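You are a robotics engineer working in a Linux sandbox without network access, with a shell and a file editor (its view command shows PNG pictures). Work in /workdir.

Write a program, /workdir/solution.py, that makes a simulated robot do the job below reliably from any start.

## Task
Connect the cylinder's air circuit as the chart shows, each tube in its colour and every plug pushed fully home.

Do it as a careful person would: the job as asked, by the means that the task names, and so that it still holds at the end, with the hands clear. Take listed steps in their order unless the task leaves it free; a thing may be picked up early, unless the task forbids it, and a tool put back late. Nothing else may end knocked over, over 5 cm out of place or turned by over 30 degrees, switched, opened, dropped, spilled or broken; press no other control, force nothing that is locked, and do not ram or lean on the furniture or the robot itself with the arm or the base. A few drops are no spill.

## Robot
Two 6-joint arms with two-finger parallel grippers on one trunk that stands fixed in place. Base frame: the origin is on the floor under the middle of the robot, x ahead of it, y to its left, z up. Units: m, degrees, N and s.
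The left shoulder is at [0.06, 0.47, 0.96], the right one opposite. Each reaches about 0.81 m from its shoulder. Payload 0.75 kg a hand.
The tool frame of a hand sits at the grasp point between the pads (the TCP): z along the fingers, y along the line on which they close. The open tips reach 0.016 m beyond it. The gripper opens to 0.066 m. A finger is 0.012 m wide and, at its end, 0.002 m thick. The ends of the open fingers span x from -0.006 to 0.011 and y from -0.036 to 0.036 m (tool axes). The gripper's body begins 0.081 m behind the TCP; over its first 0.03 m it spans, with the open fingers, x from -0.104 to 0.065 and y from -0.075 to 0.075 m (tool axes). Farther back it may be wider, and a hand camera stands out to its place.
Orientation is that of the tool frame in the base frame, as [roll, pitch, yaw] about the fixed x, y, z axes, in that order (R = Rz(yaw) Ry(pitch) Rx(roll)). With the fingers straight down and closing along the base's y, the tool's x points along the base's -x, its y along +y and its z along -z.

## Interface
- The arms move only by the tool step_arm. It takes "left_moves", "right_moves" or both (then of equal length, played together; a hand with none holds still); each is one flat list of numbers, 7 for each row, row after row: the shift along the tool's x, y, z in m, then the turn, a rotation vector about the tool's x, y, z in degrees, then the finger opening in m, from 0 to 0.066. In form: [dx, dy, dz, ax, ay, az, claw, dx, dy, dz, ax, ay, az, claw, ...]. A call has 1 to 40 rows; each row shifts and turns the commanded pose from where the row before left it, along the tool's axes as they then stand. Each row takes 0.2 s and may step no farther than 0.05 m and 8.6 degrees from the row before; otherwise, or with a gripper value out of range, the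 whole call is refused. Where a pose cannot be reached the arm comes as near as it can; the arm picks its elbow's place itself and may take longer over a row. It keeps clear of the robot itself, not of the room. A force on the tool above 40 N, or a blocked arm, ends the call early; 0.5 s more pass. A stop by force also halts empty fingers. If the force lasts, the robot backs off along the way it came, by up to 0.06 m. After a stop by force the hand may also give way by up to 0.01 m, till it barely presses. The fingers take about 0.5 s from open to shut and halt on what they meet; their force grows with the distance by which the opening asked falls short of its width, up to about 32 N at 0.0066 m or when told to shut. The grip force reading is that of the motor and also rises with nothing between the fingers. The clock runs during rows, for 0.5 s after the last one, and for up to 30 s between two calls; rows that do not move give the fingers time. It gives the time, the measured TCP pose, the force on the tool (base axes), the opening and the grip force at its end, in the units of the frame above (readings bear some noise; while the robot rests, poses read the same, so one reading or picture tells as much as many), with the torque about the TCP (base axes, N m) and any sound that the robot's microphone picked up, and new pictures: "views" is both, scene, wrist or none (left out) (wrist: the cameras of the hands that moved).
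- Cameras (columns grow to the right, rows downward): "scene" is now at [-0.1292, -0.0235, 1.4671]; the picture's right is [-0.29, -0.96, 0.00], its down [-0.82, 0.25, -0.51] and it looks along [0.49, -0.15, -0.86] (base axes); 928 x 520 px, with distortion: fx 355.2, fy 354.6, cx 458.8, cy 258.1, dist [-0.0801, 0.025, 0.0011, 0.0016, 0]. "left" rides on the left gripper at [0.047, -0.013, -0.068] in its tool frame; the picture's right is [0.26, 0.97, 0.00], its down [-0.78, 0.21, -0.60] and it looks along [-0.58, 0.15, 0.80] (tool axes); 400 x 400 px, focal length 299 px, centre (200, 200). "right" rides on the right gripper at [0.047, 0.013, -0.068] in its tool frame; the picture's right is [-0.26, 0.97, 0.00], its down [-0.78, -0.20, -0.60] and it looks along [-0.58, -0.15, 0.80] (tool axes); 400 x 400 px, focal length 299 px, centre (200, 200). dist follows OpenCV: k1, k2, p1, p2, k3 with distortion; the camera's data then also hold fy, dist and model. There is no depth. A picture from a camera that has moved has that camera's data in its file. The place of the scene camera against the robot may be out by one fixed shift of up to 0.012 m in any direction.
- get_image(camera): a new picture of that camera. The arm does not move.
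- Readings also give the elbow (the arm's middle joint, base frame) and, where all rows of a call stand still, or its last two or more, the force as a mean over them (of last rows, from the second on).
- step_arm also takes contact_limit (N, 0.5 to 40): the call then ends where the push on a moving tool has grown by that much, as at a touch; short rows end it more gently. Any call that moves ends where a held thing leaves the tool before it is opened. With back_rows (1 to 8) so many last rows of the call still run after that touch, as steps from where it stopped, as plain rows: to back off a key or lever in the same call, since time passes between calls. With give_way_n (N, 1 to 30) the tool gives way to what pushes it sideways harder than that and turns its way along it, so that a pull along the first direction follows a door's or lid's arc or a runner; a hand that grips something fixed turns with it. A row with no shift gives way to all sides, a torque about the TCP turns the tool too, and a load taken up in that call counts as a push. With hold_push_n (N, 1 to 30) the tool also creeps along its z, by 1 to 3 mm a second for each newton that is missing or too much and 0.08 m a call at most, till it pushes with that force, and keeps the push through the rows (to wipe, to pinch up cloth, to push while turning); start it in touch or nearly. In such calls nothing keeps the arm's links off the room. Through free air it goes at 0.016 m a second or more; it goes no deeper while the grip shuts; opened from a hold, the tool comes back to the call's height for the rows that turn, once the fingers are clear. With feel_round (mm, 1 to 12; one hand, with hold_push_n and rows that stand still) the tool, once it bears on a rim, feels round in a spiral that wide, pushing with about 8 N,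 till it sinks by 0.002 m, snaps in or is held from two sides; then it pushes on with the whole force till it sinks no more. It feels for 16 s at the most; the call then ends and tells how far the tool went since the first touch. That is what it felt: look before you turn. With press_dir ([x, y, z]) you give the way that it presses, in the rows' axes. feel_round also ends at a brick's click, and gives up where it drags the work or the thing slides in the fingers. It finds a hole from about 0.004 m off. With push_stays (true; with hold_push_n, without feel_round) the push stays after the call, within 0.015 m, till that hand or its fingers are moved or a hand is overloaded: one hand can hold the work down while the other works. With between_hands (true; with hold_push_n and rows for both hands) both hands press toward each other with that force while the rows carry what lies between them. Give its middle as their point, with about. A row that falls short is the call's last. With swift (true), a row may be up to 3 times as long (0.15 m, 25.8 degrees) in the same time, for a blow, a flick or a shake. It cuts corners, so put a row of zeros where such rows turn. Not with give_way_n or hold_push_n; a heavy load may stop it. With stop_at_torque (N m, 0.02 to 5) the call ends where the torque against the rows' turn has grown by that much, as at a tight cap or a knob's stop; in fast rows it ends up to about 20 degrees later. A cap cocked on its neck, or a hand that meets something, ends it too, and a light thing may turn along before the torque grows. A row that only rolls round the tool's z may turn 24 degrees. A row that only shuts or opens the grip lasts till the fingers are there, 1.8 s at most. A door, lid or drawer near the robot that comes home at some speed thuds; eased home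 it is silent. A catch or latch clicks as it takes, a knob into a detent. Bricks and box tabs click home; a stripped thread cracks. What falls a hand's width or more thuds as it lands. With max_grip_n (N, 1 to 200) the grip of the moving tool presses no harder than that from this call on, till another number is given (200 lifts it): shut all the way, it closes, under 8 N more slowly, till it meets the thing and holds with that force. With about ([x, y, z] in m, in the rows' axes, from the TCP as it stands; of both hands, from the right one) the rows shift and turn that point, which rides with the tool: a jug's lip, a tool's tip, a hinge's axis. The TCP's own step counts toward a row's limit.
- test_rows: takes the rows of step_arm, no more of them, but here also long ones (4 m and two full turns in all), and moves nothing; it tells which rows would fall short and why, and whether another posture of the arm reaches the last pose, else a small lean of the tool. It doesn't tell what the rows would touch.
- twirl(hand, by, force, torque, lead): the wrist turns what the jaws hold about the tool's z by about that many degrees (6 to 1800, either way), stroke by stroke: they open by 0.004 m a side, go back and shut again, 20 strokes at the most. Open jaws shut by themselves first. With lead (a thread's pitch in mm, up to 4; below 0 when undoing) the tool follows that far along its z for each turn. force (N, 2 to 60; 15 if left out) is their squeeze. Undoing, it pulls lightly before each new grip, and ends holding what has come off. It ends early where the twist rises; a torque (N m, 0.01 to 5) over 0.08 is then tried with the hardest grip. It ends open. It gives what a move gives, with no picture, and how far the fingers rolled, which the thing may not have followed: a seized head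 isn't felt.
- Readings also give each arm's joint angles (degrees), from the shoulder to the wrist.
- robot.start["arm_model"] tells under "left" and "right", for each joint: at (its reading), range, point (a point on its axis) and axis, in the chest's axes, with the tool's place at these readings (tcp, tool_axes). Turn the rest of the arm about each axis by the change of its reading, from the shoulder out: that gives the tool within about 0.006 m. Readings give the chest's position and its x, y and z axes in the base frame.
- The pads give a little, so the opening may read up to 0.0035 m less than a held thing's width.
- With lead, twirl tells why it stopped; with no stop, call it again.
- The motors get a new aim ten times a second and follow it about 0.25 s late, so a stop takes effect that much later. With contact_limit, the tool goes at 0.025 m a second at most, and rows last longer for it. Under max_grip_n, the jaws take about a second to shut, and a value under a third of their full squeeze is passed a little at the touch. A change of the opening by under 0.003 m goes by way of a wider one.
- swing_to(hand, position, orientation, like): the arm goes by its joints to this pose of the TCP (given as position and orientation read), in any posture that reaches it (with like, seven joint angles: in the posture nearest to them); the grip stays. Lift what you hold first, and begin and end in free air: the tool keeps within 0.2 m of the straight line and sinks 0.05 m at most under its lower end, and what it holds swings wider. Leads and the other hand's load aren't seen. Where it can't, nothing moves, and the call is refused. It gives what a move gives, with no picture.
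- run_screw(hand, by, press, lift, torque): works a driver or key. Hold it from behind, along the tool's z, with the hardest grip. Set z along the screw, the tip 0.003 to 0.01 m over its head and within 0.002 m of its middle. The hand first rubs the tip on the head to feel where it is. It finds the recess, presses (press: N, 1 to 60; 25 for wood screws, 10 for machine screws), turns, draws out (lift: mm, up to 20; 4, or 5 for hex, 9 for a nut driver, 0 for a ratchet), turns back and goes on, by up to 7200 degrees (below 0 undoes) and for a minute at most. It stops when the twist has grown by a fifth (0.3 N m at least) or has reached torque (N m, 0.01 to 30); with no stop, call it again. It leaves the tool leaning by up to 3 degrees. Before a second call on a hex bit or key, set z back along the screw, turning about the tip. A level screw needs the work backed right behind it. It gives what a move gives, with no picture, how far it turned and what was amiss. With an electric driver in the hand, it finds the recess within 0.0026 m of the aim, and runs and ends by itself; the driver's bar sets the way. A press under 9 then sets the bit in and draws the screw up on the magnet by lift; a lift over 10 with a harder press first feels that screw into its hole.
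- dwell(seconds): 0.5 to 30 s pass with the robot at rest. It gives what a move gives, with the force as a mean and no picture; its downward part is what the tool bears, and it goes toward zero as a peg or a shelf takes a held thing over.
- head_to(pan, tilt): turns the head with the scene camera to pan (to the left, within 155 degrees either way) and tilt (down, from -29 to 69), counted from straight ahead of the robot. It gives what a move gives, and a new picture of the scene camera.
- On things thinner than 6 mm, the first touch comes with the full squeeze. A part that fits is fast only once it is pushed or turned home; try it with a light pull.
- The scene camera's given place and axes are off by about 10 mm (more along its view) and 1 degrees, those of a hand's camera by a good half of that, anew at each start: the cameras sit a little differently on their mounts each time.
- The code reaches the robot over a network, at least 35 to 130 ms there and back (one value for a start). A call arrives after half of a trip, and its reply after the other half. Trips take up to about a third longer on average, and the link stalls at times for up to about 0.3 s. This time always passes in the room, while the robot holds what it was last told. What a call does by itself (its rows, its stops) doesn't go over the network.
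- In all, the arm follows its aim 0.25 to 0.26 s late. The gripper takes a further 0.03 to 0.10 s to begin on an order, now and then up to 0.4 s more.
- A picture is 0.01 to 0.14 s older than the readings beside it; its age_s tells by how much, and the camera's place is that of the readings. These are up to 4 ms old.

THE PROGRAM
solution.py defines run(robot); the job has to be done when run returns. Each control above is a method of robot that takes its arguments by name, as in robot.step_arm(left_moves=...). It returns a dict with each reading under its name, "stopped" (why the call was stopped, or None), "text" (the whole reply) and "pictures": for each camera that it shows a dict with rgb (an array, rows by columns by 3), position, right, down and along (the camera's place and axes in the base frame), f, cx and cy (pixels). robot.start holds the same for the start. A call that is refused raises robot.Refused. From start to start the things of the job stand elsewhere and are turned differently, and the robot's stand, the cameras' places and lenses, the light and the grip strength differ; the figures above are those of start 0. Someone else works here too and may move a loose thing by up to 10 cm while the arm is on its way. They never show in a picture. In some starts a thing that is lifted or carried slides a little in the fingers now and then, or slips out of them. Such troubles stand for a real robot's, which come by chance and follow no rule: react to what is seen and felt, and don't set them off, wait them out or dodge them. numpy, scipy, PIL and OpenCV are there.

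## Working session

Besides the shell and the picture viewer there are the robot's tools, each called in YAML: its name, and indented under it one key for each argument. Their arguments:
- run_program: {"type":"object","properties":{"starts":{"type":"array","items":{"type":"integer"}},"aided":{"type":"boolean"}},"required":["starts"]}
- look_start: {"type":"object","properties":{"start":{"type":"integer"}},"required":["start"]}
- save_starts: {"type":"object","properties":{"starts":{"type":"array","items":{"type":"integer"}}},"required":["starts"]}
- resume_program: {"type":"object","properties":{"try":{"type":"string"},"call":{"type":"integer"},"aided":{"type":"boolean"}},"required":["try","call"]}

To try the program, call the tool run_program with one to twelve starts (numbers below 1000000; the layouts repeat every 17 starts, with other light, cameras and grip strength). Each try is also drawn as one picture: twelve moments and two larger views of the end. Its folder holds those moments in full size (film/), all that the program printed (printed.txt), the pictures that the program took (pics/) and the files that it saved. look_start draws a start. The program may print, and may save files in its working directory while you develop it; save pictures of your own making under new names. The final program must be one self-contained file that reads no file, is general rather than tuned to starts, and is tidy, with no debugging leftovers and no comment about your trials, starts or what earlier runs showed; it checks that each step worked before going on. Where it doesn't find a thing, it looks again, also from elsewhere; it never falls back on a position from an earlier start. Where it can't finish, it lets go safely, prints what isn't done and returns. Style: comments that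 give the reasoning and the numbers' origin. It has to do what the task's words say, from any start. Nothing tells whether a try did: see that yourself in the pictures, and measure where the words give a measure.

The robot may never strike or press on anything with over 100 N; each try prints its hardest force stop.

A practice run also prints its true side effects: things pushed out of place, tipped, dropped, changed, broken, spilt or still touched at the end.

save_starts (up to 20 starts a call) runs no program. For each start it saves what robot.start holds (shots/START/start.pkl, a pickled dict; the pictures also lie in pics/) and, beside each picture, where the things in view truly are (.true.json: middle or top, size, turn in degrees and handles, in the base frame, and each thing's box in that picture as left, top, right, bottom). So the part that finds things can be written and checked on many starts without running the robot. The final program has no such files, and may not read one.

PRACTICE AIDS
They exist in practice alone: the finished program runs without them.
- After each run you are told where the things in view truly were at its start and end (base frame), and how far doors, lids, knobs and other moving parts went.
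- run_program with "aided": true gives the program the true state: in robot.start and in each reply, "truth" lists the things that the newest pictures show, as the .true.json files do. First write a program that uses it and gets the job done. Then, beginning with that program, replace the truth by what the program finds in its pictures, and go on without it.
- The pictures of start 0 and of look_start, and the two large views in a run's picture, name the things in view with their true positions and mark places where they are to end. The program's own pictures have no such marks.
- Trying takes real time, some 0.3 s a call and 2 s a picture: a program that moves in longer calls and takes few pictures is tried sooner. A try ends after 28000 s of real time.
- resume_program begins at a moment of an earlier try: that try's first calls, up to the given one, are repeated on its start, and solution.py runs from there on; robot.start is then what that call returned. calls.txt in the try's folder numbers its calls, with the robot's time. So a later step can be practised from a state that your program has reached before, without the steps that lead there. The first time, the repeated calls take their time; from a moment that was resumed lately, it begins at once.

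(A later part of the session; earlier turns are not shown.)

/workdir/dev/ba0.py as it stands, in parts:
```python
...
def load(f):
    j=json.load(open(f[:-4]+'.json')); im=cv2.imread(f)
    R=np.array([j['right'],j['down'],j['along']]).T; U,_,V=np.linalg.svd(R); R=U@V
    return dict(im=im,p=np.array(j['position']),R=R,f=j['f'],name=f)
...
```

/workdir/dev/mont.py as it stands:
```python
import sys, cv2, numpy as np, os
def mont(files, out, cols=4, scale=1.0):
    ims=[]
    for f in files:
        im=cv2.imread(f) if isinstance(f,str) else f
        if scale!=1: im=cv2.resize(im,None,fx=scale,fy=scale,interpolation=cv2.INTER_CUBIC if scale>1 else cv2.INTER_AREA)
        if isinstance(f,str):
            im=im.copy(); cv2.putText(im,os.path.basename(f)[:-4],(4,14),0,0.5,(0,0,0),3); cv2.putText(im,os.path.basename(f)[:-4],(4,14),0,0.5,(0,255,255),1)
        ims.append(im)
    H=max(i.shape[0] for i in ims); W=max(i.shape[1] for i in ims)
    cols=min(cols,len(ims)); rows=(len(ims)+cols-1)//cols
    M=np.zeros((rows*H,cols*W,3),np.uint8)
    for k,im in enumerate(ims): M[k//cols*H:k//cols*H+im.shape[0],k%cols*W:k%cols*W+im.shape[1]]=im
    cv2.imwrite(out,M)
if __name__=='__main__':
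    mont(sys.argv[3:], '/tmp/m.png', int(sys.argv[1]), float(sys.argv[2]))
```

View /tmp/m.png

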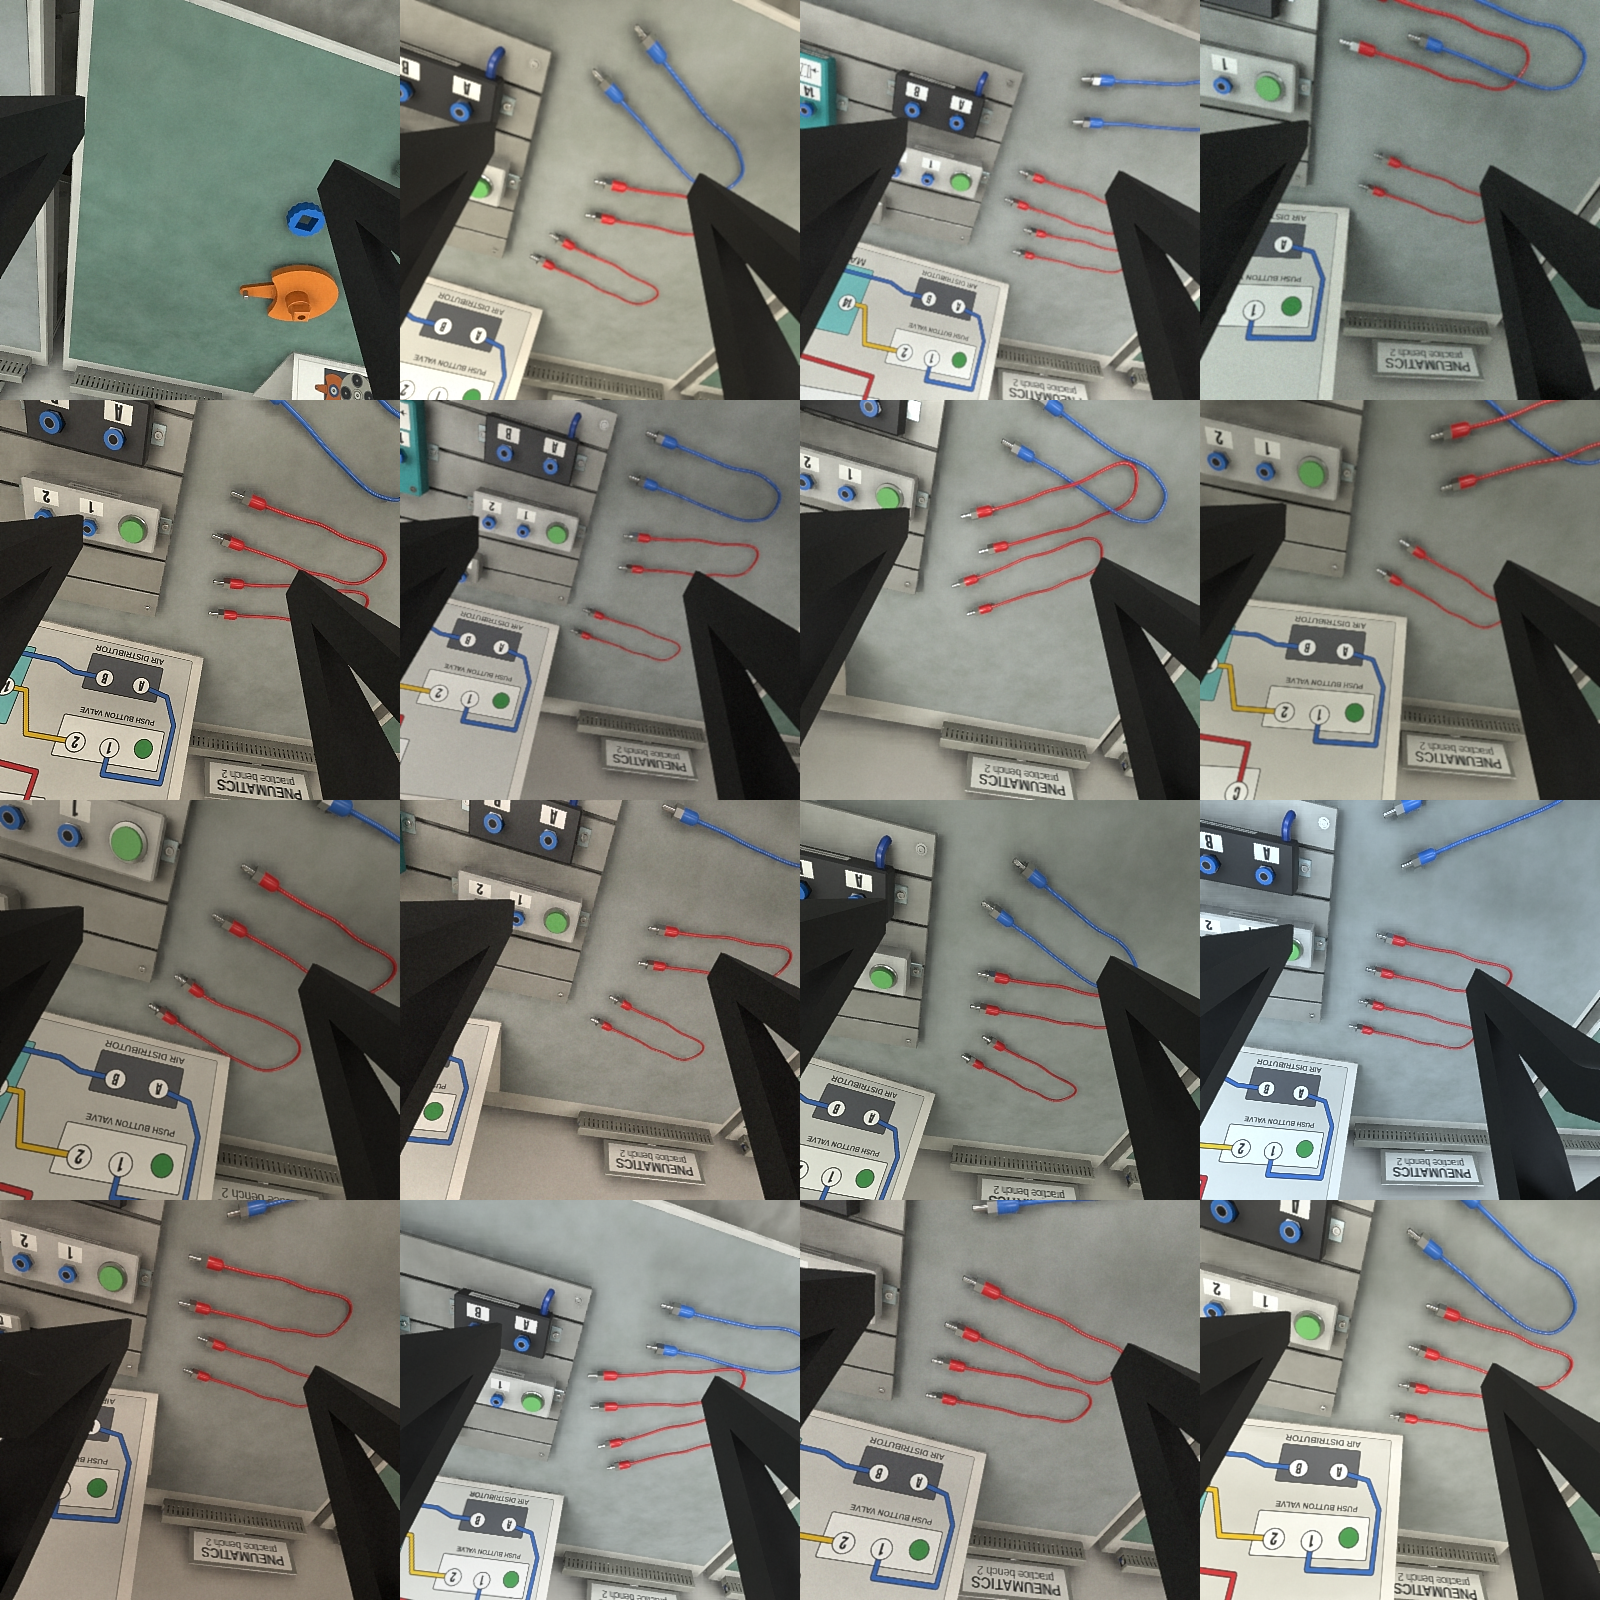

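```bash
mkdir -p /workdir/dev/parts; cd /workdir/dev; cat > parts/10_geometry.py <<'E'
import cv2
import numpy as np
from scipy.optimize import least_squares
from scipy.spatial.transform import Rotation

UP = np.array([0.0, 0.0, 1.0])


def unit(v):
    return v / np.linalg.norm(v, axis=-1, keepdims=True)


def rot_y(degrees):
    c, s = np.cos(np.radians(degrees)), np.sin(np.radians(degrees))
    return np.array([[c, 0, s], [0, 1, 0], [-s, 0, c]])


def rot_z(degrees):
    c, s = np.cos(np.radians(degrees)), np.sin(np.radians(degrees))
    return np.array([[c, -s, 0], [s, c, 0], [0, 0, 1]])


def rot_about(vector):
    """Rotation matrix of a rotation vector in radians."""
    return cv2.Rodrigues(np.asarray(vector, float))[0]


def bearing(v):
    return np.degrees(np.arctan2(v[1], v[0]))


def heading(degrees):
    return rot_z(degrees)[:, 0]


def angle_between(a, b):
    return np.degrees(np.arccos(np.clip(unit(a) @ unit(b), -1, 1)))


def leaning(azimuth, lean):
    """Tool axes with the fingers leaning from straight down toward an azimuth, camera underneath."""
    return rot_z(azimuth) @ rot_y(180 - lean)


E
cat > parts/20_arm.py <<'E'
# Link lengths and joint ranges from robot.start["arm_model"]; its third joint is fixed and left out.
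UPPER_ARM, ELBOW_CRANK, FOREARM, HAND = 0.3059, 11.31, 0.300, 0.1997
SHOULDER = {"left": np.array([0.06, 0.47, 0.96]), "right": np.array([0.06, -0.47, 0.96])}
MIRROR = {"left": np.array([-1, 1, 1, -1, 1, -1]), "right": np.ones(6)}
JOINT_LOW = np.array([-170, -98, 24, -168, -100, -170])
JOINT_HIGH = np.array([170, 67, 168, 168, 121, 170])
# How far the joints yield to a load, N m per radian: measured as torque against the lag of the readings.
STIFFNESS = np.array([290, 230, 200, 40, 140, 40.0])


def forward(hand, joints):
    """TCP, tool axes, elbow and wrist at these joint angles."""
    q = joints * MIRROR[hand]
    axes = rot_z(q[0])
    elbow = SHOULDER[hand] + (axes @ rot_y(q[1] + ELBOW_CRANK))[:, 2] * UPPER_ARM
    axes = axes @ rot_y(q[1] + q[2])
    wrist = elbow + axes[:, 2] * FOREARM
    axes = axes @ rot_z(q[3]) @ rot_y(q[4]) @ rot_z(q[5])
    return wrist + axes[:, 2] * HAND, axes, elbow, wrist


def inverse(hand, place, axes, near=None):
    """Joint angles for a pose, of the two wrist postures the one nearer to `near`; None if out of reach."""
    reach = place - axes[:, 2] * HAND - SHOULDER[hand]
    d = np.linalg.norm(reach)
    if not 0.05 < d < UPPER_ARM + FOREARM:
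        return None
    bend = np.degrees(np.arccos((d * d - UPPER_ARM**2 - FOREARM**2) / (2 * UPPER_ARM * FOREARM)))
    rise = np.degrees(np.arccos(reach[2] / d) - np.arccos((d * d + UPPER_ARM**2 - FOREARM**2) / (2 * d * UPPER_ARM)))
    m = (rot_z(bearing(reach)) @ rot_y(rise + bend)).T @ axes
    roll, pitch = bearing(m[:, 2]), np.degrees(np.arccos(np.clip(m[2, 2], -1, 1)))
    spin = bearing(((rot_z(roll) @ rot_y(pitch)).T @ m)[:, 0])
    found = []
    for wrist in ((roll, pitch, spin), (roll + 180, -pitch, spin + 180)):
        q = np.array([bearing(reach), rise - ELBOW_CRANK, bend + ELBOW_CRANK, *wrist]) * MIRROR[hand]
        q[3:] = (q[3:] + 180) % 360 - 180
        if np.all((JOINT_LOW <= q) & (q <= JOINT_HIGH)):
            found.append(q)
    near = np.zeros(6) if near is None else near
    return min(found, key=lambda q: np.abs(q - near)[3:].sum() + abs(q[3]), default=None)


def jacobian(hand, joints):
    """Shift of the TCP (rows 0-2) and turn of the tool (rows 3-5) for each radian of each joint."""
    place, axes = forward(hand, joints)[:2]
    columns = []
    for step in np.eye(6) * 0.01:
        p, a = forward(hand, joints + step)[:2]
        columns.append(np.r_[p - place, cv2.Rodrigues(a @ axes.T)[0].ravel()] / np.radians(0.01))
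    return np.array(columns).T


def with_wrist_fixed(hand, joints, place):
    """These joint angles with the first three changed so that the TCP is at `place`."""
    q = joints.copy()
    for _ in range(12):
        miss = place - forward(hand, q)[0]
        if np.linalg.norm(miss) < 1e-5:
            break
        q[:3] += np.clip(np.degrees(np.linalg.lstsq(jacobian(hand, q)[:3, :3], miss, rcond=0.02)[0]), -8, 8)
        q = np.clip(q, JOINT_LOW, JOINT_HIGH)
    return q


class Arm:
    """One arm, moved by its joints so that their friction and give can be allowed for.

    A joint only starts to turn once its aim leads it by the friction's dead band. So each aim
    is the wanted angle, plus that lead toward the side the joint is to turn to, plus a bias
    (sag and the like) that is learned from where each free move came to rest.
    """

    def __init__(self, robot, hand):
        self.robot, self.hand = robot, hand
        self.bias, self.side = np.zeros(6), np.zeros(6)
        self.read(robot.start)
        self.opening = self.gap
        self.command = self.place, self.axes

    def read(self, reply):
        h = self.hand
        self.reply = reply
        self.place = np.array(reply[h + "_position"])
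        self.axes = Rotation.from_euler("xyz", reply[h + "_orientation"], degrees=True).as_matrix()
        self.gap = reply[h + "_finger_gap"]
        self.force = np.array(reply[h + "_force"])
        # The joint readings are rounded to 0.1 degrees, 1 mm at the hand; the TCP's reading is finer.
        self.joints = with_wrist_fixed(h, np.delete(reply[h + "_joint angles"], 2).astype(float), self.place)

    def dead_band(self, joints):
        """Lead at which each joint starts to turn, in degrees; the shoulder's grows with its load."""
        lever = np.linalg.norm((forward(self.hand, joints)[3] - SHOULDER[self.hand])[:2])
        return np.array([0.1, 2.1 * lever, 0.25, 0.0, 0.15, 0.0])

    def send(self, aims, **options):
        """Plays joint aims as rows of step_arm, split where a step is too long for a row."""
        rows = []
        for aim in aims:
            (p0, a0), (p1, a1) = self.command, forward(self.hand, aim)[:2]
            turn = cv2.Rodrigues(a0.T @ a1)[0].ravel()
            n = int(1 + max(np.linalg.norm(p1 - p0) / 0.049, np.degrees(np.linalg.norm(turn)) / 8.5))
            rows += [[*((a0 @ rot_about(turn * i / n)).T @ (p1 - p0) / n), *np.degrees(turn / n), self.opening] for i in range(n)]
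            self.command = p1, a1
        self.aim = aims[-1]
        for first in range(0, len(rows), 40):
            moves = {self.hand + "_moves": [float(x) for row in rows[first:first + 40] for x in row]}
            self.read(self.robot.step_arm(**moves, **options))
            if self.reply["stopped"]:
                self.command = self.place, self.axes
                return False
        return True

    def follow(self, path, push=None, **options):
        """Moves through joint angles. With `push` (N, base axes) the hand ends pressing so on what it meets."""
        aims, anchor = [], self.joints.copy()
        for q in path:
            turning = np.abs(q - anchor) > [0.03, 0.12, 0.06, 0.1, 0.1, 0.1]
            self.side[turning] = np.sign(q - anchor)[turning]
            anchor[turning] = q[turning]
            aims.append(q + self.bias + self.side * self.dead_band(q))
        if push is not None:
            aims[-1] = aims[-1] + np.degrees(jacobian(self.hand, path[-1])[:3].T @ push / STIFFNESS)
        done = self.send(aims, **options)
        if done and push is None:
            learned = np.clip(self.bias + path[-1] - self.joints, -3, 3)
            self.bias[[0, 1, 2, 4]] = learned[[0, 1, 2, 4]]
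        return done

    def path_to(self, place, goal, start=None, step=0.025):
        """Joint path on which the TCP goes straight to `place` while the wrist joints turn evenly to those of `goal`."""
        q = self.joints if start is None else start
        begin, wrist = forward(self.hand, q)[0], q[3:].copy()
        n = int(1 + max(np.linalg.norm(place - begin) / step, np.linalg.norm(goal[3:] - wrist) / 6))
        path = []
        for i in range(1, n + 1):
            q = with_wrist_fixed(self.hand, np.r_[q[:3], wrist + (goal[3:] - wrist) * i / n], begin + (place - begin) * i / n)
            path.append(q)
        return path

    def travel(self, place, axes, step=0.025, **options):
        goal = inverse(self.hand, place, axes, self.joints)
        return self.follow(self.path_to(place, goal, step=step), **options)

    def shifted(self, shift, turn=(0, 0, 0)):
        """Joint angles after a small shift and turn of the tool from where it is.

        The solution is damped, as the wrist is often nearly straight, where it cannot yaw.
        """
        place, axes = self.place + shift, rot_about(turn) @ self.axes
        q = self.joints.copy()
        for _ in range(3):
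            j = jacobian(self.hand, q) * np.array([1, 1, 1, 0.1, 0.1, 0.1])[:, None]
            p, a = forward(self.hand, q)[:2]
            miss = np.r_[place - p, 0.1 * cv2.Rodrigues(axes @ a.T)[0].ravel()]
            q += np.degrees(np.linalg.solve(j.T @ j + 0.02**2 * np.eye(6), j.T @ miss))
        return with_wrist_fixed(self.hand, np.clip(q, JOINT_LOW, JOINT_HIGH), place)

    def settle(self, place, across=0.0006, height=0.002, tries=5):
        """Small moves until the TCP reads within these distances of `place`."""
        for _ in range(tries):
            miss = place - self.place
            if np.hypot(*miss[:2]) < across and abs(miss[2]) < height:
                break
            if abs(miss[2]) < height:
                miss[2] = 0
            self.follow([self.shifted(miss)])


E
cat > devhooks.py <<'E'

# ---- development only ----
import pickle, time
LOG=[]
def near(r,name,p):
    c=[t for t in r.get('truth',[]) if t['name']==name]
    return min(c,key=lambda t:np.linalg.norm(np.array(t['centre'])-p)) if c else None
def plugs(r,col): return [(t['centre'],t.get('yaw'),t.get('tilt')) for t in r.get('truth',[]) if t['name']==col+' tube plug']
def said(r): return [l for l in r['text'].split('\n') if not l.startswith(('left','right','chest','head','t:'))]
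def mm(v): return (np.asarray(v)*1000).round(1)
E
cat > /tmp/exp.py <<'E'
def tpick(robot,A,xy,az,col,th):
    tip=heading(az); T=leaning(az+180,th-90)
    c=np.array([*xy,0.7465]); g=c-0.008*tip-0.009*T[:,2]
    A.opening=0.03
    A.travel(g+[0,0,0.1],T); A.travel(g+[0,0,0.012],T); A.settle(g+[0,0,0.012],0.001)
    print('hover',mm(A.place-g),A.bias.round(2))
    robot.get_image(camera=A.hand)
    A.follow([A.shifted(np.array([0,0,-0.005]))]); print('low',mm(A.place-g),A.force)
    q=A.shifted(g-A.place)
    for F in (0,3,5):
        A.follow([q],push=-F*UP); print(F,mm(A.place-g),A.force)
    A.opening=0; A.send([A.aim]); print(A.gap)
    A.travel(A.place+[0,0,0.05],T)
    r=robot.get_image(camera=A.hand); print(plugs(r,col))
    return T
def run(robot):
    L,R=Arm(robot,'left'),Arm(robot,'right')
    robot.head_to(pan=0,tilt=48)
    th=50
    T=tpick(robot,R,(0.44,-0.253),80,'yellow',th)
    R.travel(np.array([0.42,-0.25,1.13]),T)
    port=np.array([0.481,-0.074,0.791])
    TI=leaning(bearing(port-SHOULDER['right']),th)
    R.travel(np.array([0.34,0.12,1.13]),TI); 
    r=robot.get_image(camera='scene'); print(plugs(r,'yellow'))
    for p in ([0.33,0.10,1.06],[0.33,0.0,0.95],[0.35,-0.06,0.9],port+[0,0,0.08],port+[0,0,0.04]):
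        R.travel(np.array(p),TI); r=robot.get_image(camera='scene'); print(p,mm(R.place-p),plugs(r,'yellow'))
    rad=heading(bearing(port-SHOULDER['right'])); tan=np.cross(UP,rad)
    def cen():
        r=robot.get_image(camera='right'); t=near(r,'yellow tube plug',port); return np.array(t['centre']),t['tilt'],t['yaw']
    off=[]
    for i in range(3):
        c,ti,ya=cen(); off.append(c-R.place); print(mm(c-port),ti,ya)
        R.settle(port+[0,0,0.024+0.002*(2-i)]-np.mean(off,0))
    off=np.mean(off,0)
    for a,b in [(x,0) for x in (0,1,2,3,4,-1,-2,-3,-4)]+[(0,x) for x in (1,2,3,-1,-2,-3)]:
        goal=port-off+(a*rad+b*tan)/1000
        R.follow([R.shifted(np.array([0,0,goal[2]+0.031-R.place[2]]))])
        t0=R.reply['t']
        R.settle(goal+[0,0,0.023]); e=R.place-goal
        c,ti,ya=cen(); d=c-port
        s='off %d %d settle %.1fs e(%.1f %.1f %.1f) true (%.1f %.1f %.0f) tilt %d |'%(a,b,R.reply['t']-t0,e@rad*1e3,e@tan*1e3,e[2]*1e3,d@rad*1e3,d@tan*1e3,d[2]*1e3,ti)
        q=R.shifted(goal+[0,0,0.018]-R.place)
        for F in (0,2,4):
            R.follow([q],push=-F*UP); e=R.place-goal
            s+=' F%d (%.1f %.1f %.1f) %.1f%s'%(F,e@rad*1e3,e@tan*1e3,e[2]*1e3,R.force[2],said(R.reply) or '')
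            if e[2]<0.015: break
        c,ti,ya=cen(); d=c-port
        print(s,'true (%.1f %.1f %.0f) tilt %d'%(d@rad*1e3,d@tan*1e3,d[2]*1e3,ti))
        R.follow([q],push=0*UP)
E
cat > build.sh <<'E'
#!/bin/bash
# build.sh [experiment.py]
cd /workdir/dev
if [ -n "$1" ]; then cat parts/*.py devhooks.py "$1" > ../solution.py; else cat parts/*.py > ../solution.py; fi
python3 -m py_compile ../solution.py
E
chmod +x build.sh; ./build.sh /tmp/exp.py
```

```text
(no output)
```

run_program:
  starts: [0]
  aided: true

```text
start 0: the program ran to its end; ended at 158 s after 203 calls; force stops 1, the hardest at 40 N; side effects: pn yellow tube2 a is still touched; picture: runs/009_start0/film.png
truly, at the start (base frame, m): blue air tube middle [0.377, 0.332, 0.743]; blue tube plug middle [0.369, 0.221, 0.746], turned 9.0 degrees; blue tube plug middle [0.421, 0.229, 0.746], turned 9.0 degrees; blue air tube middle [0.67, -0.38, 0.743]; blue tube plug middle [0.611, -0.284, 0.746], turned 18.0 degrees; blue tube plug middle [0.66, -0.268, 0.746], turned 18.0 degrees; yellow air tube middle [0.446, -0.365, 0.743]; yellow tube plug middle [0.44, -0.253, 0.746], turned -10.0 degrees; yellow tube plug middle [0.491, -0.263, 0.746], turned -10.0 degrees; red air tube middle [0.687, 0.343, 0.743]; red tube plug middle [0.65, 0.238, 0.746], turned -6.0 degrees; red tube plug middle [0.701, 0.232, 0.746], turned -6.0 degrees; red air tube middle [0.535, 0.359, 0.743]; red tube plug middle [0.503, 0.252, 0.746], turned -4.0 degrees; red tube plug middle [0.555, 0.249, 0.746], turned -4.0 degrees; hand wheel middle [0.46, 0.885, 0.747], turned -90.0 degrees
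truly, at the end (base frame, m): blue air tube middle [0.377, 0.332, 0.743]; blue tube plug middle [0.369, 0.221, 0.746], turned 9.0 degrees; blue tube plug middle [0.421, 0.229, 0.746], turned 9.0 degrees; blue air tube middle [0.67, -0.38, 0.743]; blue tube plug middle [0.66, -0.268, 0.746], turned 18.0 degrees; yellow air tube middle [0.469, -0.035, 0.798]; yellow tube plug middle [0.487, -0.087, 0.805], turned 86.0 degrees; yellow tube plug middle [0.394, 0.093, 0.764], turned 178.0 degrees; red air tube middle [0.687, 0.343, 0.743]; red tube plug middle [0.65, 0.238, 0.746], turned -6.0 degrees; red tube plug middle [0.701, 0.232, 0.746], turned -6.0 degrees; red air tube middle [0.535, 0.359, 0.743]; red tube plug middle [0.503, 0.252, 0.746], turned -4.0 degrees; red tube plug middle [0.555, 0.249, 0.746], turned -4.0 degrees; hand wheel middle [0.46, 0.885, 0.747], turned -90.0 degrees; circuit chart middle [0.814, -0.087, 0.873], turned -98.0 degrees
 at 40 N'] true (-0.5 -7.8 16) tilt 14
off -2 0 settle 4.0s e(-1.3 -0.5 20.9) true (-2.7 -5.7 21) tilt 15 | F0 (0.6 -0.9 18.3) 1.3['stops so far: 1, the hardest at 40 N'] F2 (0.9 -1.0 17.8) 2.3['stops so far: 1, the hardest at 40 N'] F4 (-1.9 -1.1 14.7) -0.6['stops so far: 1, the hardest at 40 N'] true (-4.0 -7.2 14) tilt 16
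off -3 0 settle 4.1s e(-0.5 -0.4 21.5) true (-3.3 -6.5 21) tilt 17 | F0 (0.2 -1.7 22.4) 1.8['stops so far: 1, the hardest at 40 N'] F2 (-1.2 -2.4 18.3) 1.4['stops so far: 1, the hardest at 40 N'] F4 (-1.5 -0.8 16.3) 1.5['stops so far: 1, the hardest at 40 N'] true (-4.8 -6.5 15) tilt 17
off -4 0 settle 4.2s e(-1.1 -1.1 21.7) true (-6.1 -8.0 21) tilt 19 | F0 (-1.6 -0.4 18.3) 1.3['stops so far: 1, the hardest at 40 N'] F2 (-2.2 -0.6 15.5) 2.1['stops so far: 1, the hardest at 40 N'] F4 (-2.8 -0.3 11.7) 1.4['stops so far: 1, the hardest at 40 N'] true (-7.6 -6.6 11) tilt 19
off 0 1 settle 3.9s e(0.3 -0.4 24.9) true (-1.2 -7.1 24) tilt 21 | F0 (-0.8 -1.3 18.5) 1.2['stops so far: 1, the hardest at 40 N'] F2 (-0.9 -0.3 15.9) 2.2['stops so far: 1, the hardest at 40 N'] F4 (-1.8 0.3 14.7) -1.5['stops so far: 1, the hardest at 40 N'] true (-3.3 -6.5 14) tilt 21
off 0 2 settle 4.1s e(0.1 0.4 22.2) true (-1.2 -5.7 21) tilt 23 | F0 (-0.6 -0.2 17.1) 2.2['stops so far: 1, the hardest at 40 N'] F2 (-0.7 0.3 14.9) 0.9['stops so far: 1, the hardest at 40 N'] true (-1.9 -6.4 14) tilt 24
off 0 3 settle 1.6s e(0.1 -0.0 24.4) true (-1.2 -5.7 24) tilt 24 | F0 (-0.0 0.2 17.2) 2.6['stops so far: 1, the hardest at 40 N'] F2 (-0.6 -1.1 14.2) 2.2['stops so far: 1, the hardest at 40 N'] true (-2.6 -7.2 13) tilt 24
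off 0 -1 settle 4.2s e(-0.6 0.2 22.3) true (-2.5 -10.0 22) tilt 26 | F0 (-0.5 -0.0 17.7) 1.5['stops so far: 1, the hardest at 40 N'] F2 (-0.8 0.1 15.3) 2.3['stops so far: 1, the hardest at 40 N'] F4 (-0.8 0.2 15.2) -2.4['stops so far: 1, the hardest at 40 N'] true (-2.5 -10.0 15) tilt 26
off 0 -2 settle 4.0s e(0.2 1.6 20.7) true (-1.8 -9.3 19) tilt 28 | F0 (-0.1 0.4 18.3) 1.9['stops so far: 1, the hardest at 40 N'] F2 (-0.2 0.0 16.0) 1.4['stops so far: 1, the hardest at 40 N'] F4 (-1.7 -1.2 14.4) -1.3['stops so far: 1, the hardest at 40 N'] true (-3.9 -12.9 13) tilt 28
off 0 -3 settle 3.3s e(0.3 0.1 23.7) true (-2.4 -12.8 22) tilt 29 | F0 (-0.4 -1.0 18.9) 2.3['stops so far: 1, the hardest at 40 N'] F2 (-1.0 -0.7 16.1) 1.0['stops so far: 1, the hardest at 40 N'] F4 (-1.7 -0.3 15.2) -2.0['stops so far: 1, the hardest at 40 N'] true (-3.9 -12.9 14) tilt 29
```

```bash
cd /workdir; sed "s/\['stops so far[^]]*\]//g" runs/009_start0/printed.txt | head -32; P=runs/009_start0/pics; ls $P | grep png | tr '\n' ' '; python3 dev/mont.py 5 0.9 $(ls $P/*right.png | sed -n 2,16p)
```

```text
hover [ 0.4  0.8 10.6] [-0.19 -0.65  0.61  0.   -0.65  0.  ]
low [-0.5  1.   6.7] [-2.8 -0.5  0.6]
0 [-1.   0.2  1.1] [-7.9 -2.3  8.5]
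3 [ 0.1 -0.2  1.2] [-6.5 -4.6 10.4]
5 [-0.  -0.2  1.2] [-5.  -4.8 15.4]
0.0203
[([0.446, -0.257, 0.794], -12.0, 89), ([0.491, -0.263, 0.747], -10.0, 90)]
[([0.339, 0.127, 1.108], 73.0, 0), ([0.411, 0.043, 0.809], 163.0, 14)]
[0.33, 0.1, 1.06] [2.3 4.2 5.3] [([0.335, 0.111, 1.052], 74.0, 4), ([0.391, 0.101, 0.776], 180.0, 4)]
[0.33, 0.0, 0.95] [ 0.8 -2.2  3.4] [([0.332, 0.005, 0.939], 74.0, 4), ([0.392, 0.092, 0.764], -130.0, 72)]
[0.35, -0.06, 0.9] [-0.2 -0.8  1.3] [([0.351, -0.055, 0.884], 74.0, 3), ([0.391, 0.092, 0.764], -130.0, 74)]
[ 0.481 -0.074  0.871] [-0.1 -2.3  0. ] [([0.488, -0.071, 0.858], 73.0, 4), ([0.394, 0.093, 0.765], -164.0, 75)]
[ 0.481 -0.074  0.831] [2.2 0.4 1.4] [([0.491, -0.069, 0.82], 73.0, 5), ([0.394, 0.093, 0.764], 179.0, 75)]
[10.  5. 29.] 5 73.0
[-1.  0. 27.] 4 73.0
[-1.  0. 27.] 4 73.0
off 0 0 settle 3.1s e(-0.0 0.6 23.1) true (0.0 0.0 23) tilt 5 | F0 (0.1 -0.4 20.4) 3.8 F2 (1.1 -0.5 20.3) 5.7 F4 (1.1 -0.6 20.2) 7.2 true (1.5 -1.4 20) tilt 6
off 1 0 settle 2.5s e(-0.5 -0.3 22.0) true (1.5 -1.4 22) tilt 7 | F0 (1.2 0.1 20.5) 2.5 F2 (2.3 -0.0 20.5) 5.4 F4 (2.0 0.0 20.5) 7.6 true (3.6 -2.0 20) tilt 7
off 2 0 settle 4.0s e(0.0 0.6 22.9) true (2.9 -1.3 23) tilt 8 | F0 (-0.4 -0.7 20.5) 4.0 F2 (-0.2 -0.9 20.4) 4.8 F4 (0.3 -0.8 20.5) 8.1 true (2.9 -2.7 20) tilt 9
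off 3 0 settle 3.5s e(0.2 0.5 23.2) true (3.6 -2.0 23) tilt 10 | F0 (0.8 0.1 20.6) 1.1 F2 (0.8 -0.0 20.3) 7.2 F4 (0.7 -0.2 20.3) 11.1 true (4.3 -2.7 20) tilt 10
off 4 0 settle 2.3s e(0.2 -0.0 24.1) true (5.1 -3.4 24) tilt 11 | F0 (0.6 -0.5 19.7) 1.8 F2 (0.4 -0.7 18.2) 2.0 F4 (-0.4 -2.2 15.8) 3.1 true (4.4 -5.5 16) tilt 12
off -1 0 settle 4.1s e(-0.3 -0.4 23.1) true (-0.6 -5.0 23) tilt 13 | F0 (0.7 -0.9 20.1) 4.3 F2 (1.5 -1.7 17.5) 3.2 F4 (0.2 -2.5 15.7) 0.0 true (-0.5 -7.8 16) tilt 14
off -2 0 settle 4.0s e(-1.3 -0.5 20.9) true (-2.7 -5.7 21) tilt 15 | F0 (0.6 -0.9 18.3) 1.3 F2 (0.9 -1.0 17.8) 2.3 F4 (-1.9 -1.1 14.7) -0.6 true (-4.0 -7.2 14) tilt 16
off -3 0 settle 4.1s e(-0.5 -0.4 21.5) true (-3.3 -6.5 21) tilt 17 | F0 (0.2 -1.7 22.4) 1.8 F2 (-1.2 -2.4 18.3) 1.4 F4 (-1.5 -0.8 16.3) 1.5 true (-4.8 -6.5 15) tilt 17
off -4 0 settle 4.2s e(-1.1 -1.1 21.7) true (-6.1 -8.0 21) tilt 19 | F0 (-1.6 -0.4 18.3) 1.3 F2 (-2.2 -0.6 15.5) 2.1 F4 (-2.8 -0.3 11.7) 1.4 true (-7.6 -6.6 11) tilt 19
off 0 1 settle 3.9s e(0.3 -0.4 24.9) true (-1.2 -7.1 24) tilt 21 | F0 (-0.8 -1.3 18.5) 1.2 F2 (-0.9 -0.3 15.9) 2.2 F4 (-1.8 0.3 14.7) -1.5 true (-3.3 -6.5 14) tilt 21
off 0 2 settle 4.1s e(0.1 0.4 22.2) true (-1.2 -5.7 21) tilt 23 | F0 (-0.6 -0.2 17.1) 2.2 F2 (-0.7 0.3 14.9) 0.9 true (-1.9 -6.4 14) tilt 24
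off 0 3 settle 1.6s e(0.1 -0.0 24.4) true (-1.2 -5.7 24) tilt 24 | F0 (-0.0 0.2 17.2) 2.6 F2 (-0.6 -1.1 14.2) 2.2 true (-2.6 -7.2 13) tilt 24
off 0 -1 settle 4.2s e(-0.6 0.2 22.3) true (-2.5 -10.0 22) tilt 26 | F0 (-0.5 -0.0 17.7) 1.5 F2 (-0.8 0.1 15.3) 2.3 F4 (-0.8 0.2 15.2) -2.4 true (-2.5 -10.0 15) tilt 26
off 0 -2 settle 4.0s e(0.2 1.6 20.7) true (-1.8 -9.3 19) tilt 28 | F0 (-0.1 0.4 18.3) 1.9 F2 (-0.2 0.0 16.0) 1.4 F4 (-1.7 -1.2 14.4) -1.3 true (-3.9 -12.9 13) tilt 28
off 0 -3 settle 3.3s e(0.3 0.1 23.7) true (-2.4 -12.8 22) tilt 29 | F0 (-0.4 -1.0 18.9) 2.3 F2 (-1.0 -0.7 16.1) 1.0 F4 (-1.7 -0.3 15.2) -2.0 true (-3.9 -12.9 14) tilt 29
000_left.png 000_right.png 000_scene.png 001_scene.png 008_right.png 016_right.png 021_scene.png 023_scene.png 025_scene.png 027_scene.png 030_scene.png 032_scene.png 033_right.png 036_right.png 037_right.png 047_right.png 051_right.png 058_right.png 063_right.png 072_right.png 076_right.png 084_right.png 089_right.png 095_right.png 100_right.png 109_right.png 113_right.png 122_right.png 127_right.png 136_right.png 140_right.png 149_right.png 154_right.png 162_right.png 167_right.png 176_right.png 179_right.png 184_right.png 188_right.png 196_right.png 201_right.png 209_right.png 214_right.png 221_right.png 226_right.png 
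```

View /tmp/m.png

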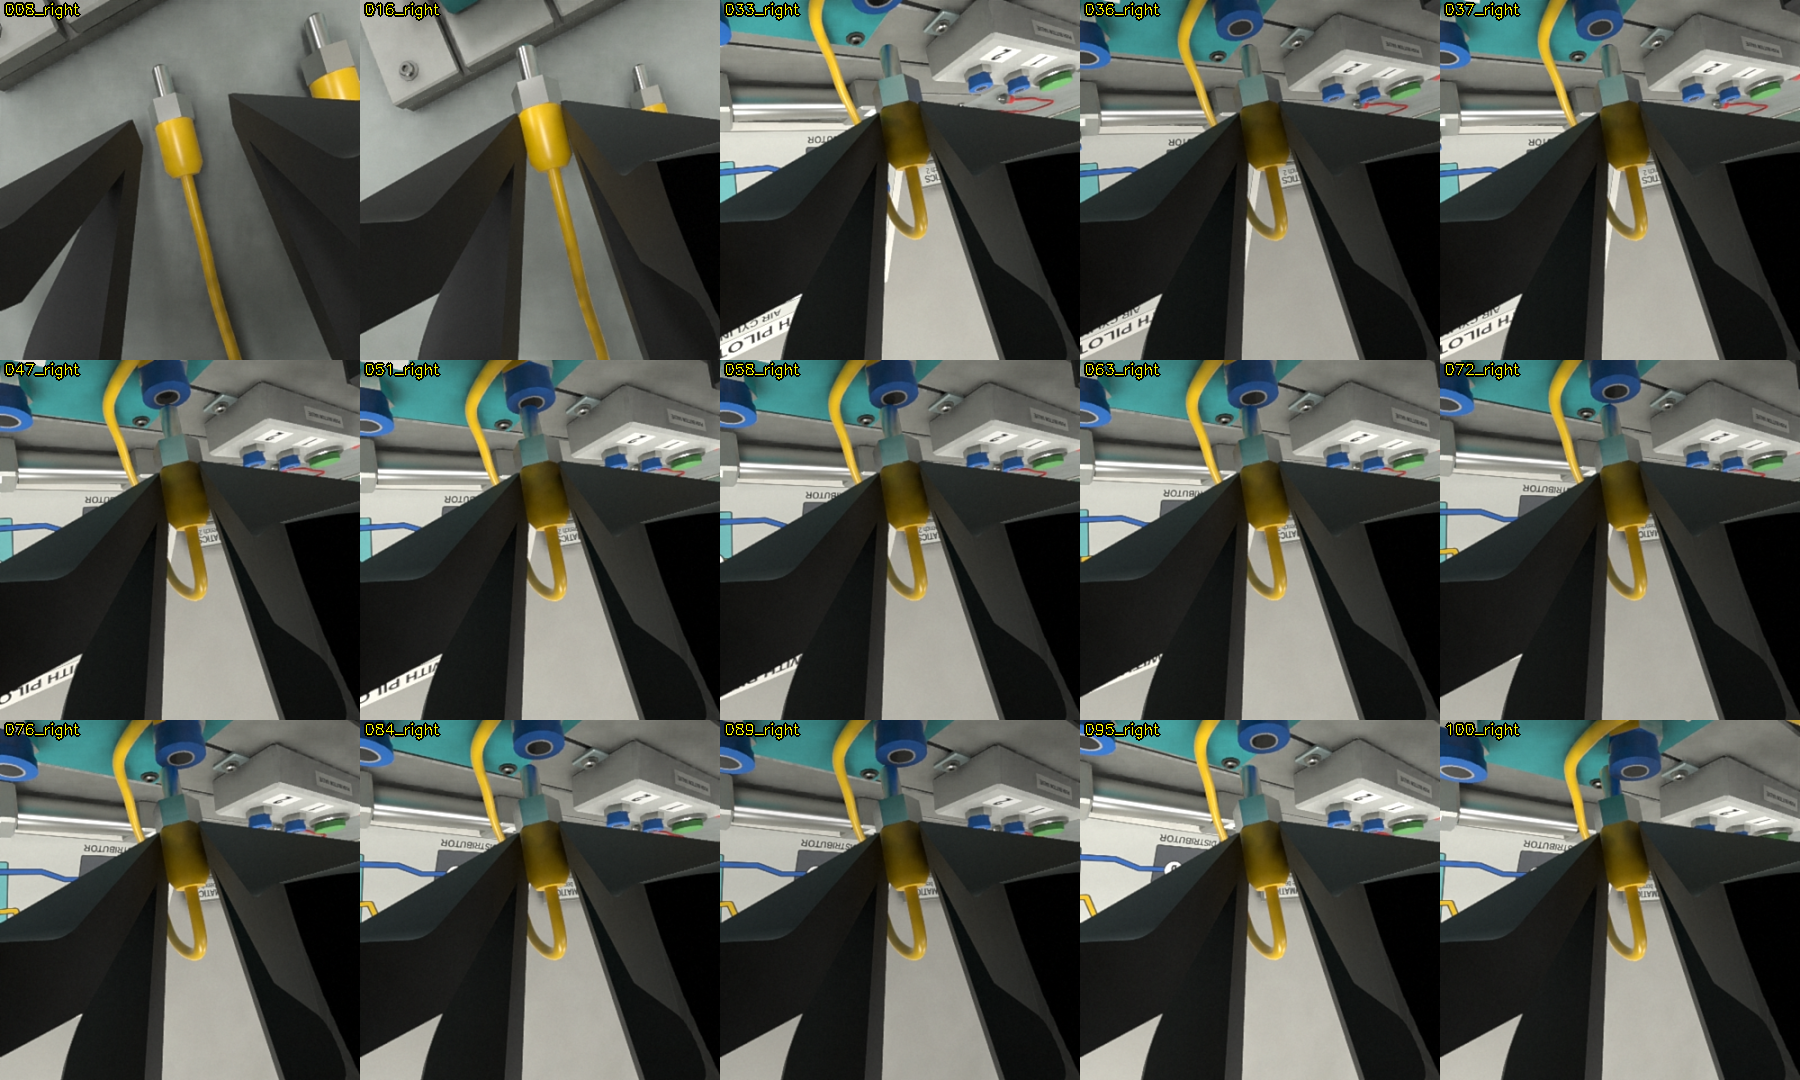

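```bash
cd /workdir; head -40 runs/009_start0/calls.txt | tr '\n' ';'; grep -n "stops so far" runs/009_start0/printed.txt | head -2 | cut -c1-200; P=runs/009_start0/pics; python3 dev/mont.py 2 1 $P/021_scene.png $P/023_scene.png $P/025_scene.png $P/032_scene.png
```

```text
1 1.3 s head_to;2 5.7 s step_arm;3 7.3 s step_arm;4 8.1 s step_arm;5 8.9 s step_arm;6 9.7 s step_arm;7 9.7 s get_image;8 10.5 s step_arm;9 11.3 s step_arm;10 12.1 s step_arm;11 12.9 s step_arm;12 13.7 s step_arm;13 14.9 s step_arm;14 15.0 s get_image;15 18.4 s step_arm;16 24.6 s step_arm;17 24.7 s get_image;18 26.1 s step_arm;19 26.2 s get_image;20 28.4 s step_arm;21 28.5 s get_image;22 31.1 s step_arm;23 31.1 s get_image;24 36.8 s step_arm;25 36.8 s get_image;26 38.9 s step_arm;27 39.0 s get_image;28 39.1 s get_image;29 39.9 s step_arm;30 40.7 s step_arm;31 40.8 s get_image;32 40.8 s get_image;33 41.6 s step_arm;34 42.4 s step_arm;35 43.2 s step_arm;36 44.0 s step_arm;37 44.8 s step_arm;38 45.6 s step_arm;39 46.4 s step_arm;40 47.1 s step_arm;17:off 0 0 settle 3.1s e(-0.0 0.6 23.1) true (0.0 0.0 23) tilt 5 | F0 (0.1 -0.4 20.4) 3.8['stops so far: 1, the hardest at 40 N'] F2 (1.1 -0.5 20.3) 5.7['stops so far: 1, the hardest at 40 N'] F4 (1.1
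18:off 1 0 settle 2.5s e(-0.5 -0.3 22.0) true (1.5 -1.4 22) tilt 7 | F0 (1.2 0.1 20.5) 2.5['stops so far: 1, the hardest at 40 N'] F2 (2.3 -0.0 20.5) 5.4['stops so far: 1, the hardest at 40 N'] F4 (2.
```

View /tmp/m.png

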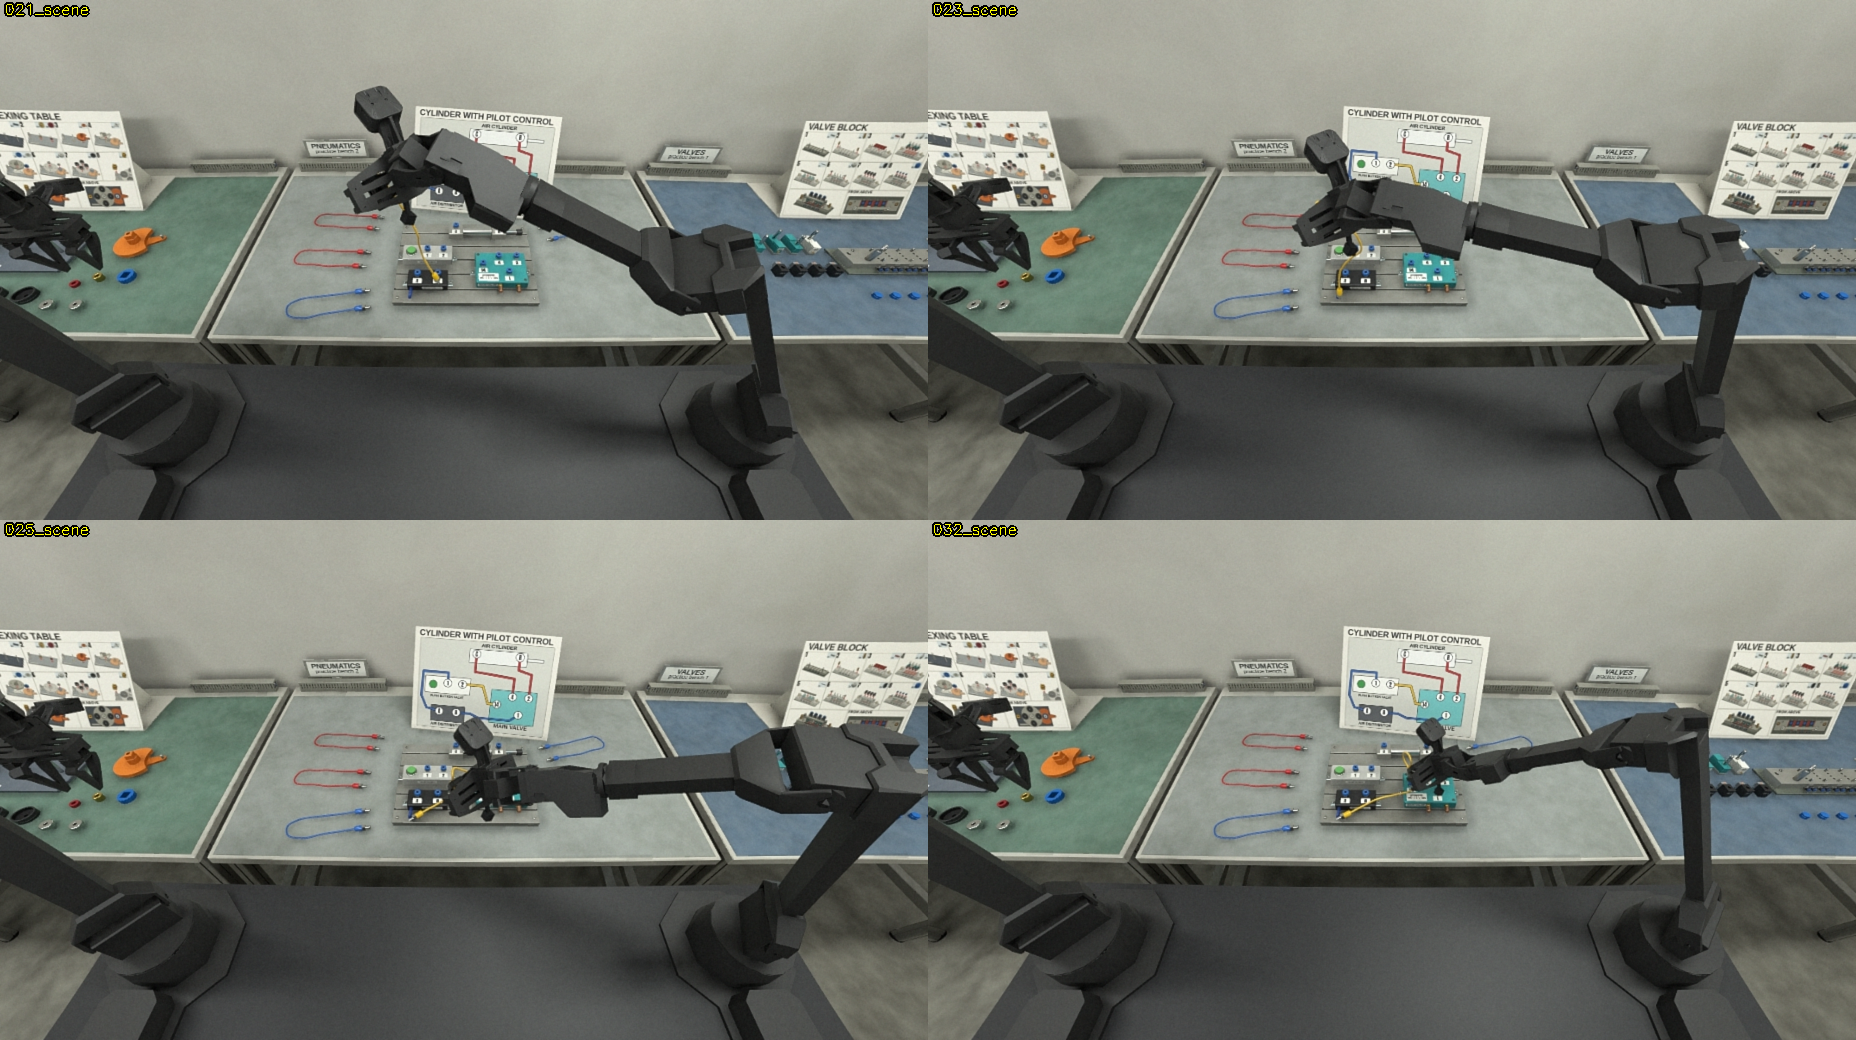

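```bash
cd /workdir/dev; cat >> devhooks.py <<'E'
class Spy:
    """logs every call"""
    def __init__(s,robot): s._r=robot; s.start=robot.start; s.Refused=robot.Refused; s.n=0; s.log=[]
    def __getattr__(s,name):
        f=getattr(s._r,name)
        def g(**kw):
            r=f(**kw); s.n+=1
            s.log.append((s.n,name,kw,{k:v for k,v in r.items() if k!='pictures'}))
            if r.get('stopped'): print('!! call',s.n,name,'t',r['t'],'stopped:',r['stopped'],[ (r[h+'_position'],r[h+'_force'],r[h+'_joint angles']) for h in ('left','right') if h+'_moves' in kw])
            for l in r['text'].split('\n'):
                if l.startswith('heard'): print('   call',s.n,l)
            return r
        return g
    def dump(s): pickle.dump(s.log,open('log.pkl','wb'))
E
cat > /tmp/exp.py <<'E'
def run(robot):
    robot=Spy(robot)
    R=Arm(robot,'right'); p=np.array([0.42,-0.15,0.85]); T=leaning(bearing(p-SHOULDER['right']),52)
    R.travel(p+[0,0,0.1],T); R.travel(p,T); print(R.joints)
    out={}
    q0=R.aim.copy()
    def rec(key,aims,**kw):
        out[key]=[]
        for a in aims:
            R.send([a],**kw); out[key].append((a.copy(),R.joints.copy(),R.place.copy(),forward('right',a)[0],R.reply['right_joint angles']))
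    rec('zero',[q0]*8)
    for j,d in ((0,0.03),(2,0.06),(4,0.08)):
        e=np.eye(6)[j]*d
        seq=list(range(1,25))+[-10,0]+list(range(1,25))
        rec('j%d'%j,[q0+e*k for k in seq]); R.send([q0])
    pickle.dump(out,open('out.pkl','wb'))
    print(robot.swing_to(hand='right',position=[0.3,-0.45,1.05],orientation=[180,0,180])['text'])
    robot.dump()
E
./build.sh /tmp/exp.py
```

```text
(no output)
```

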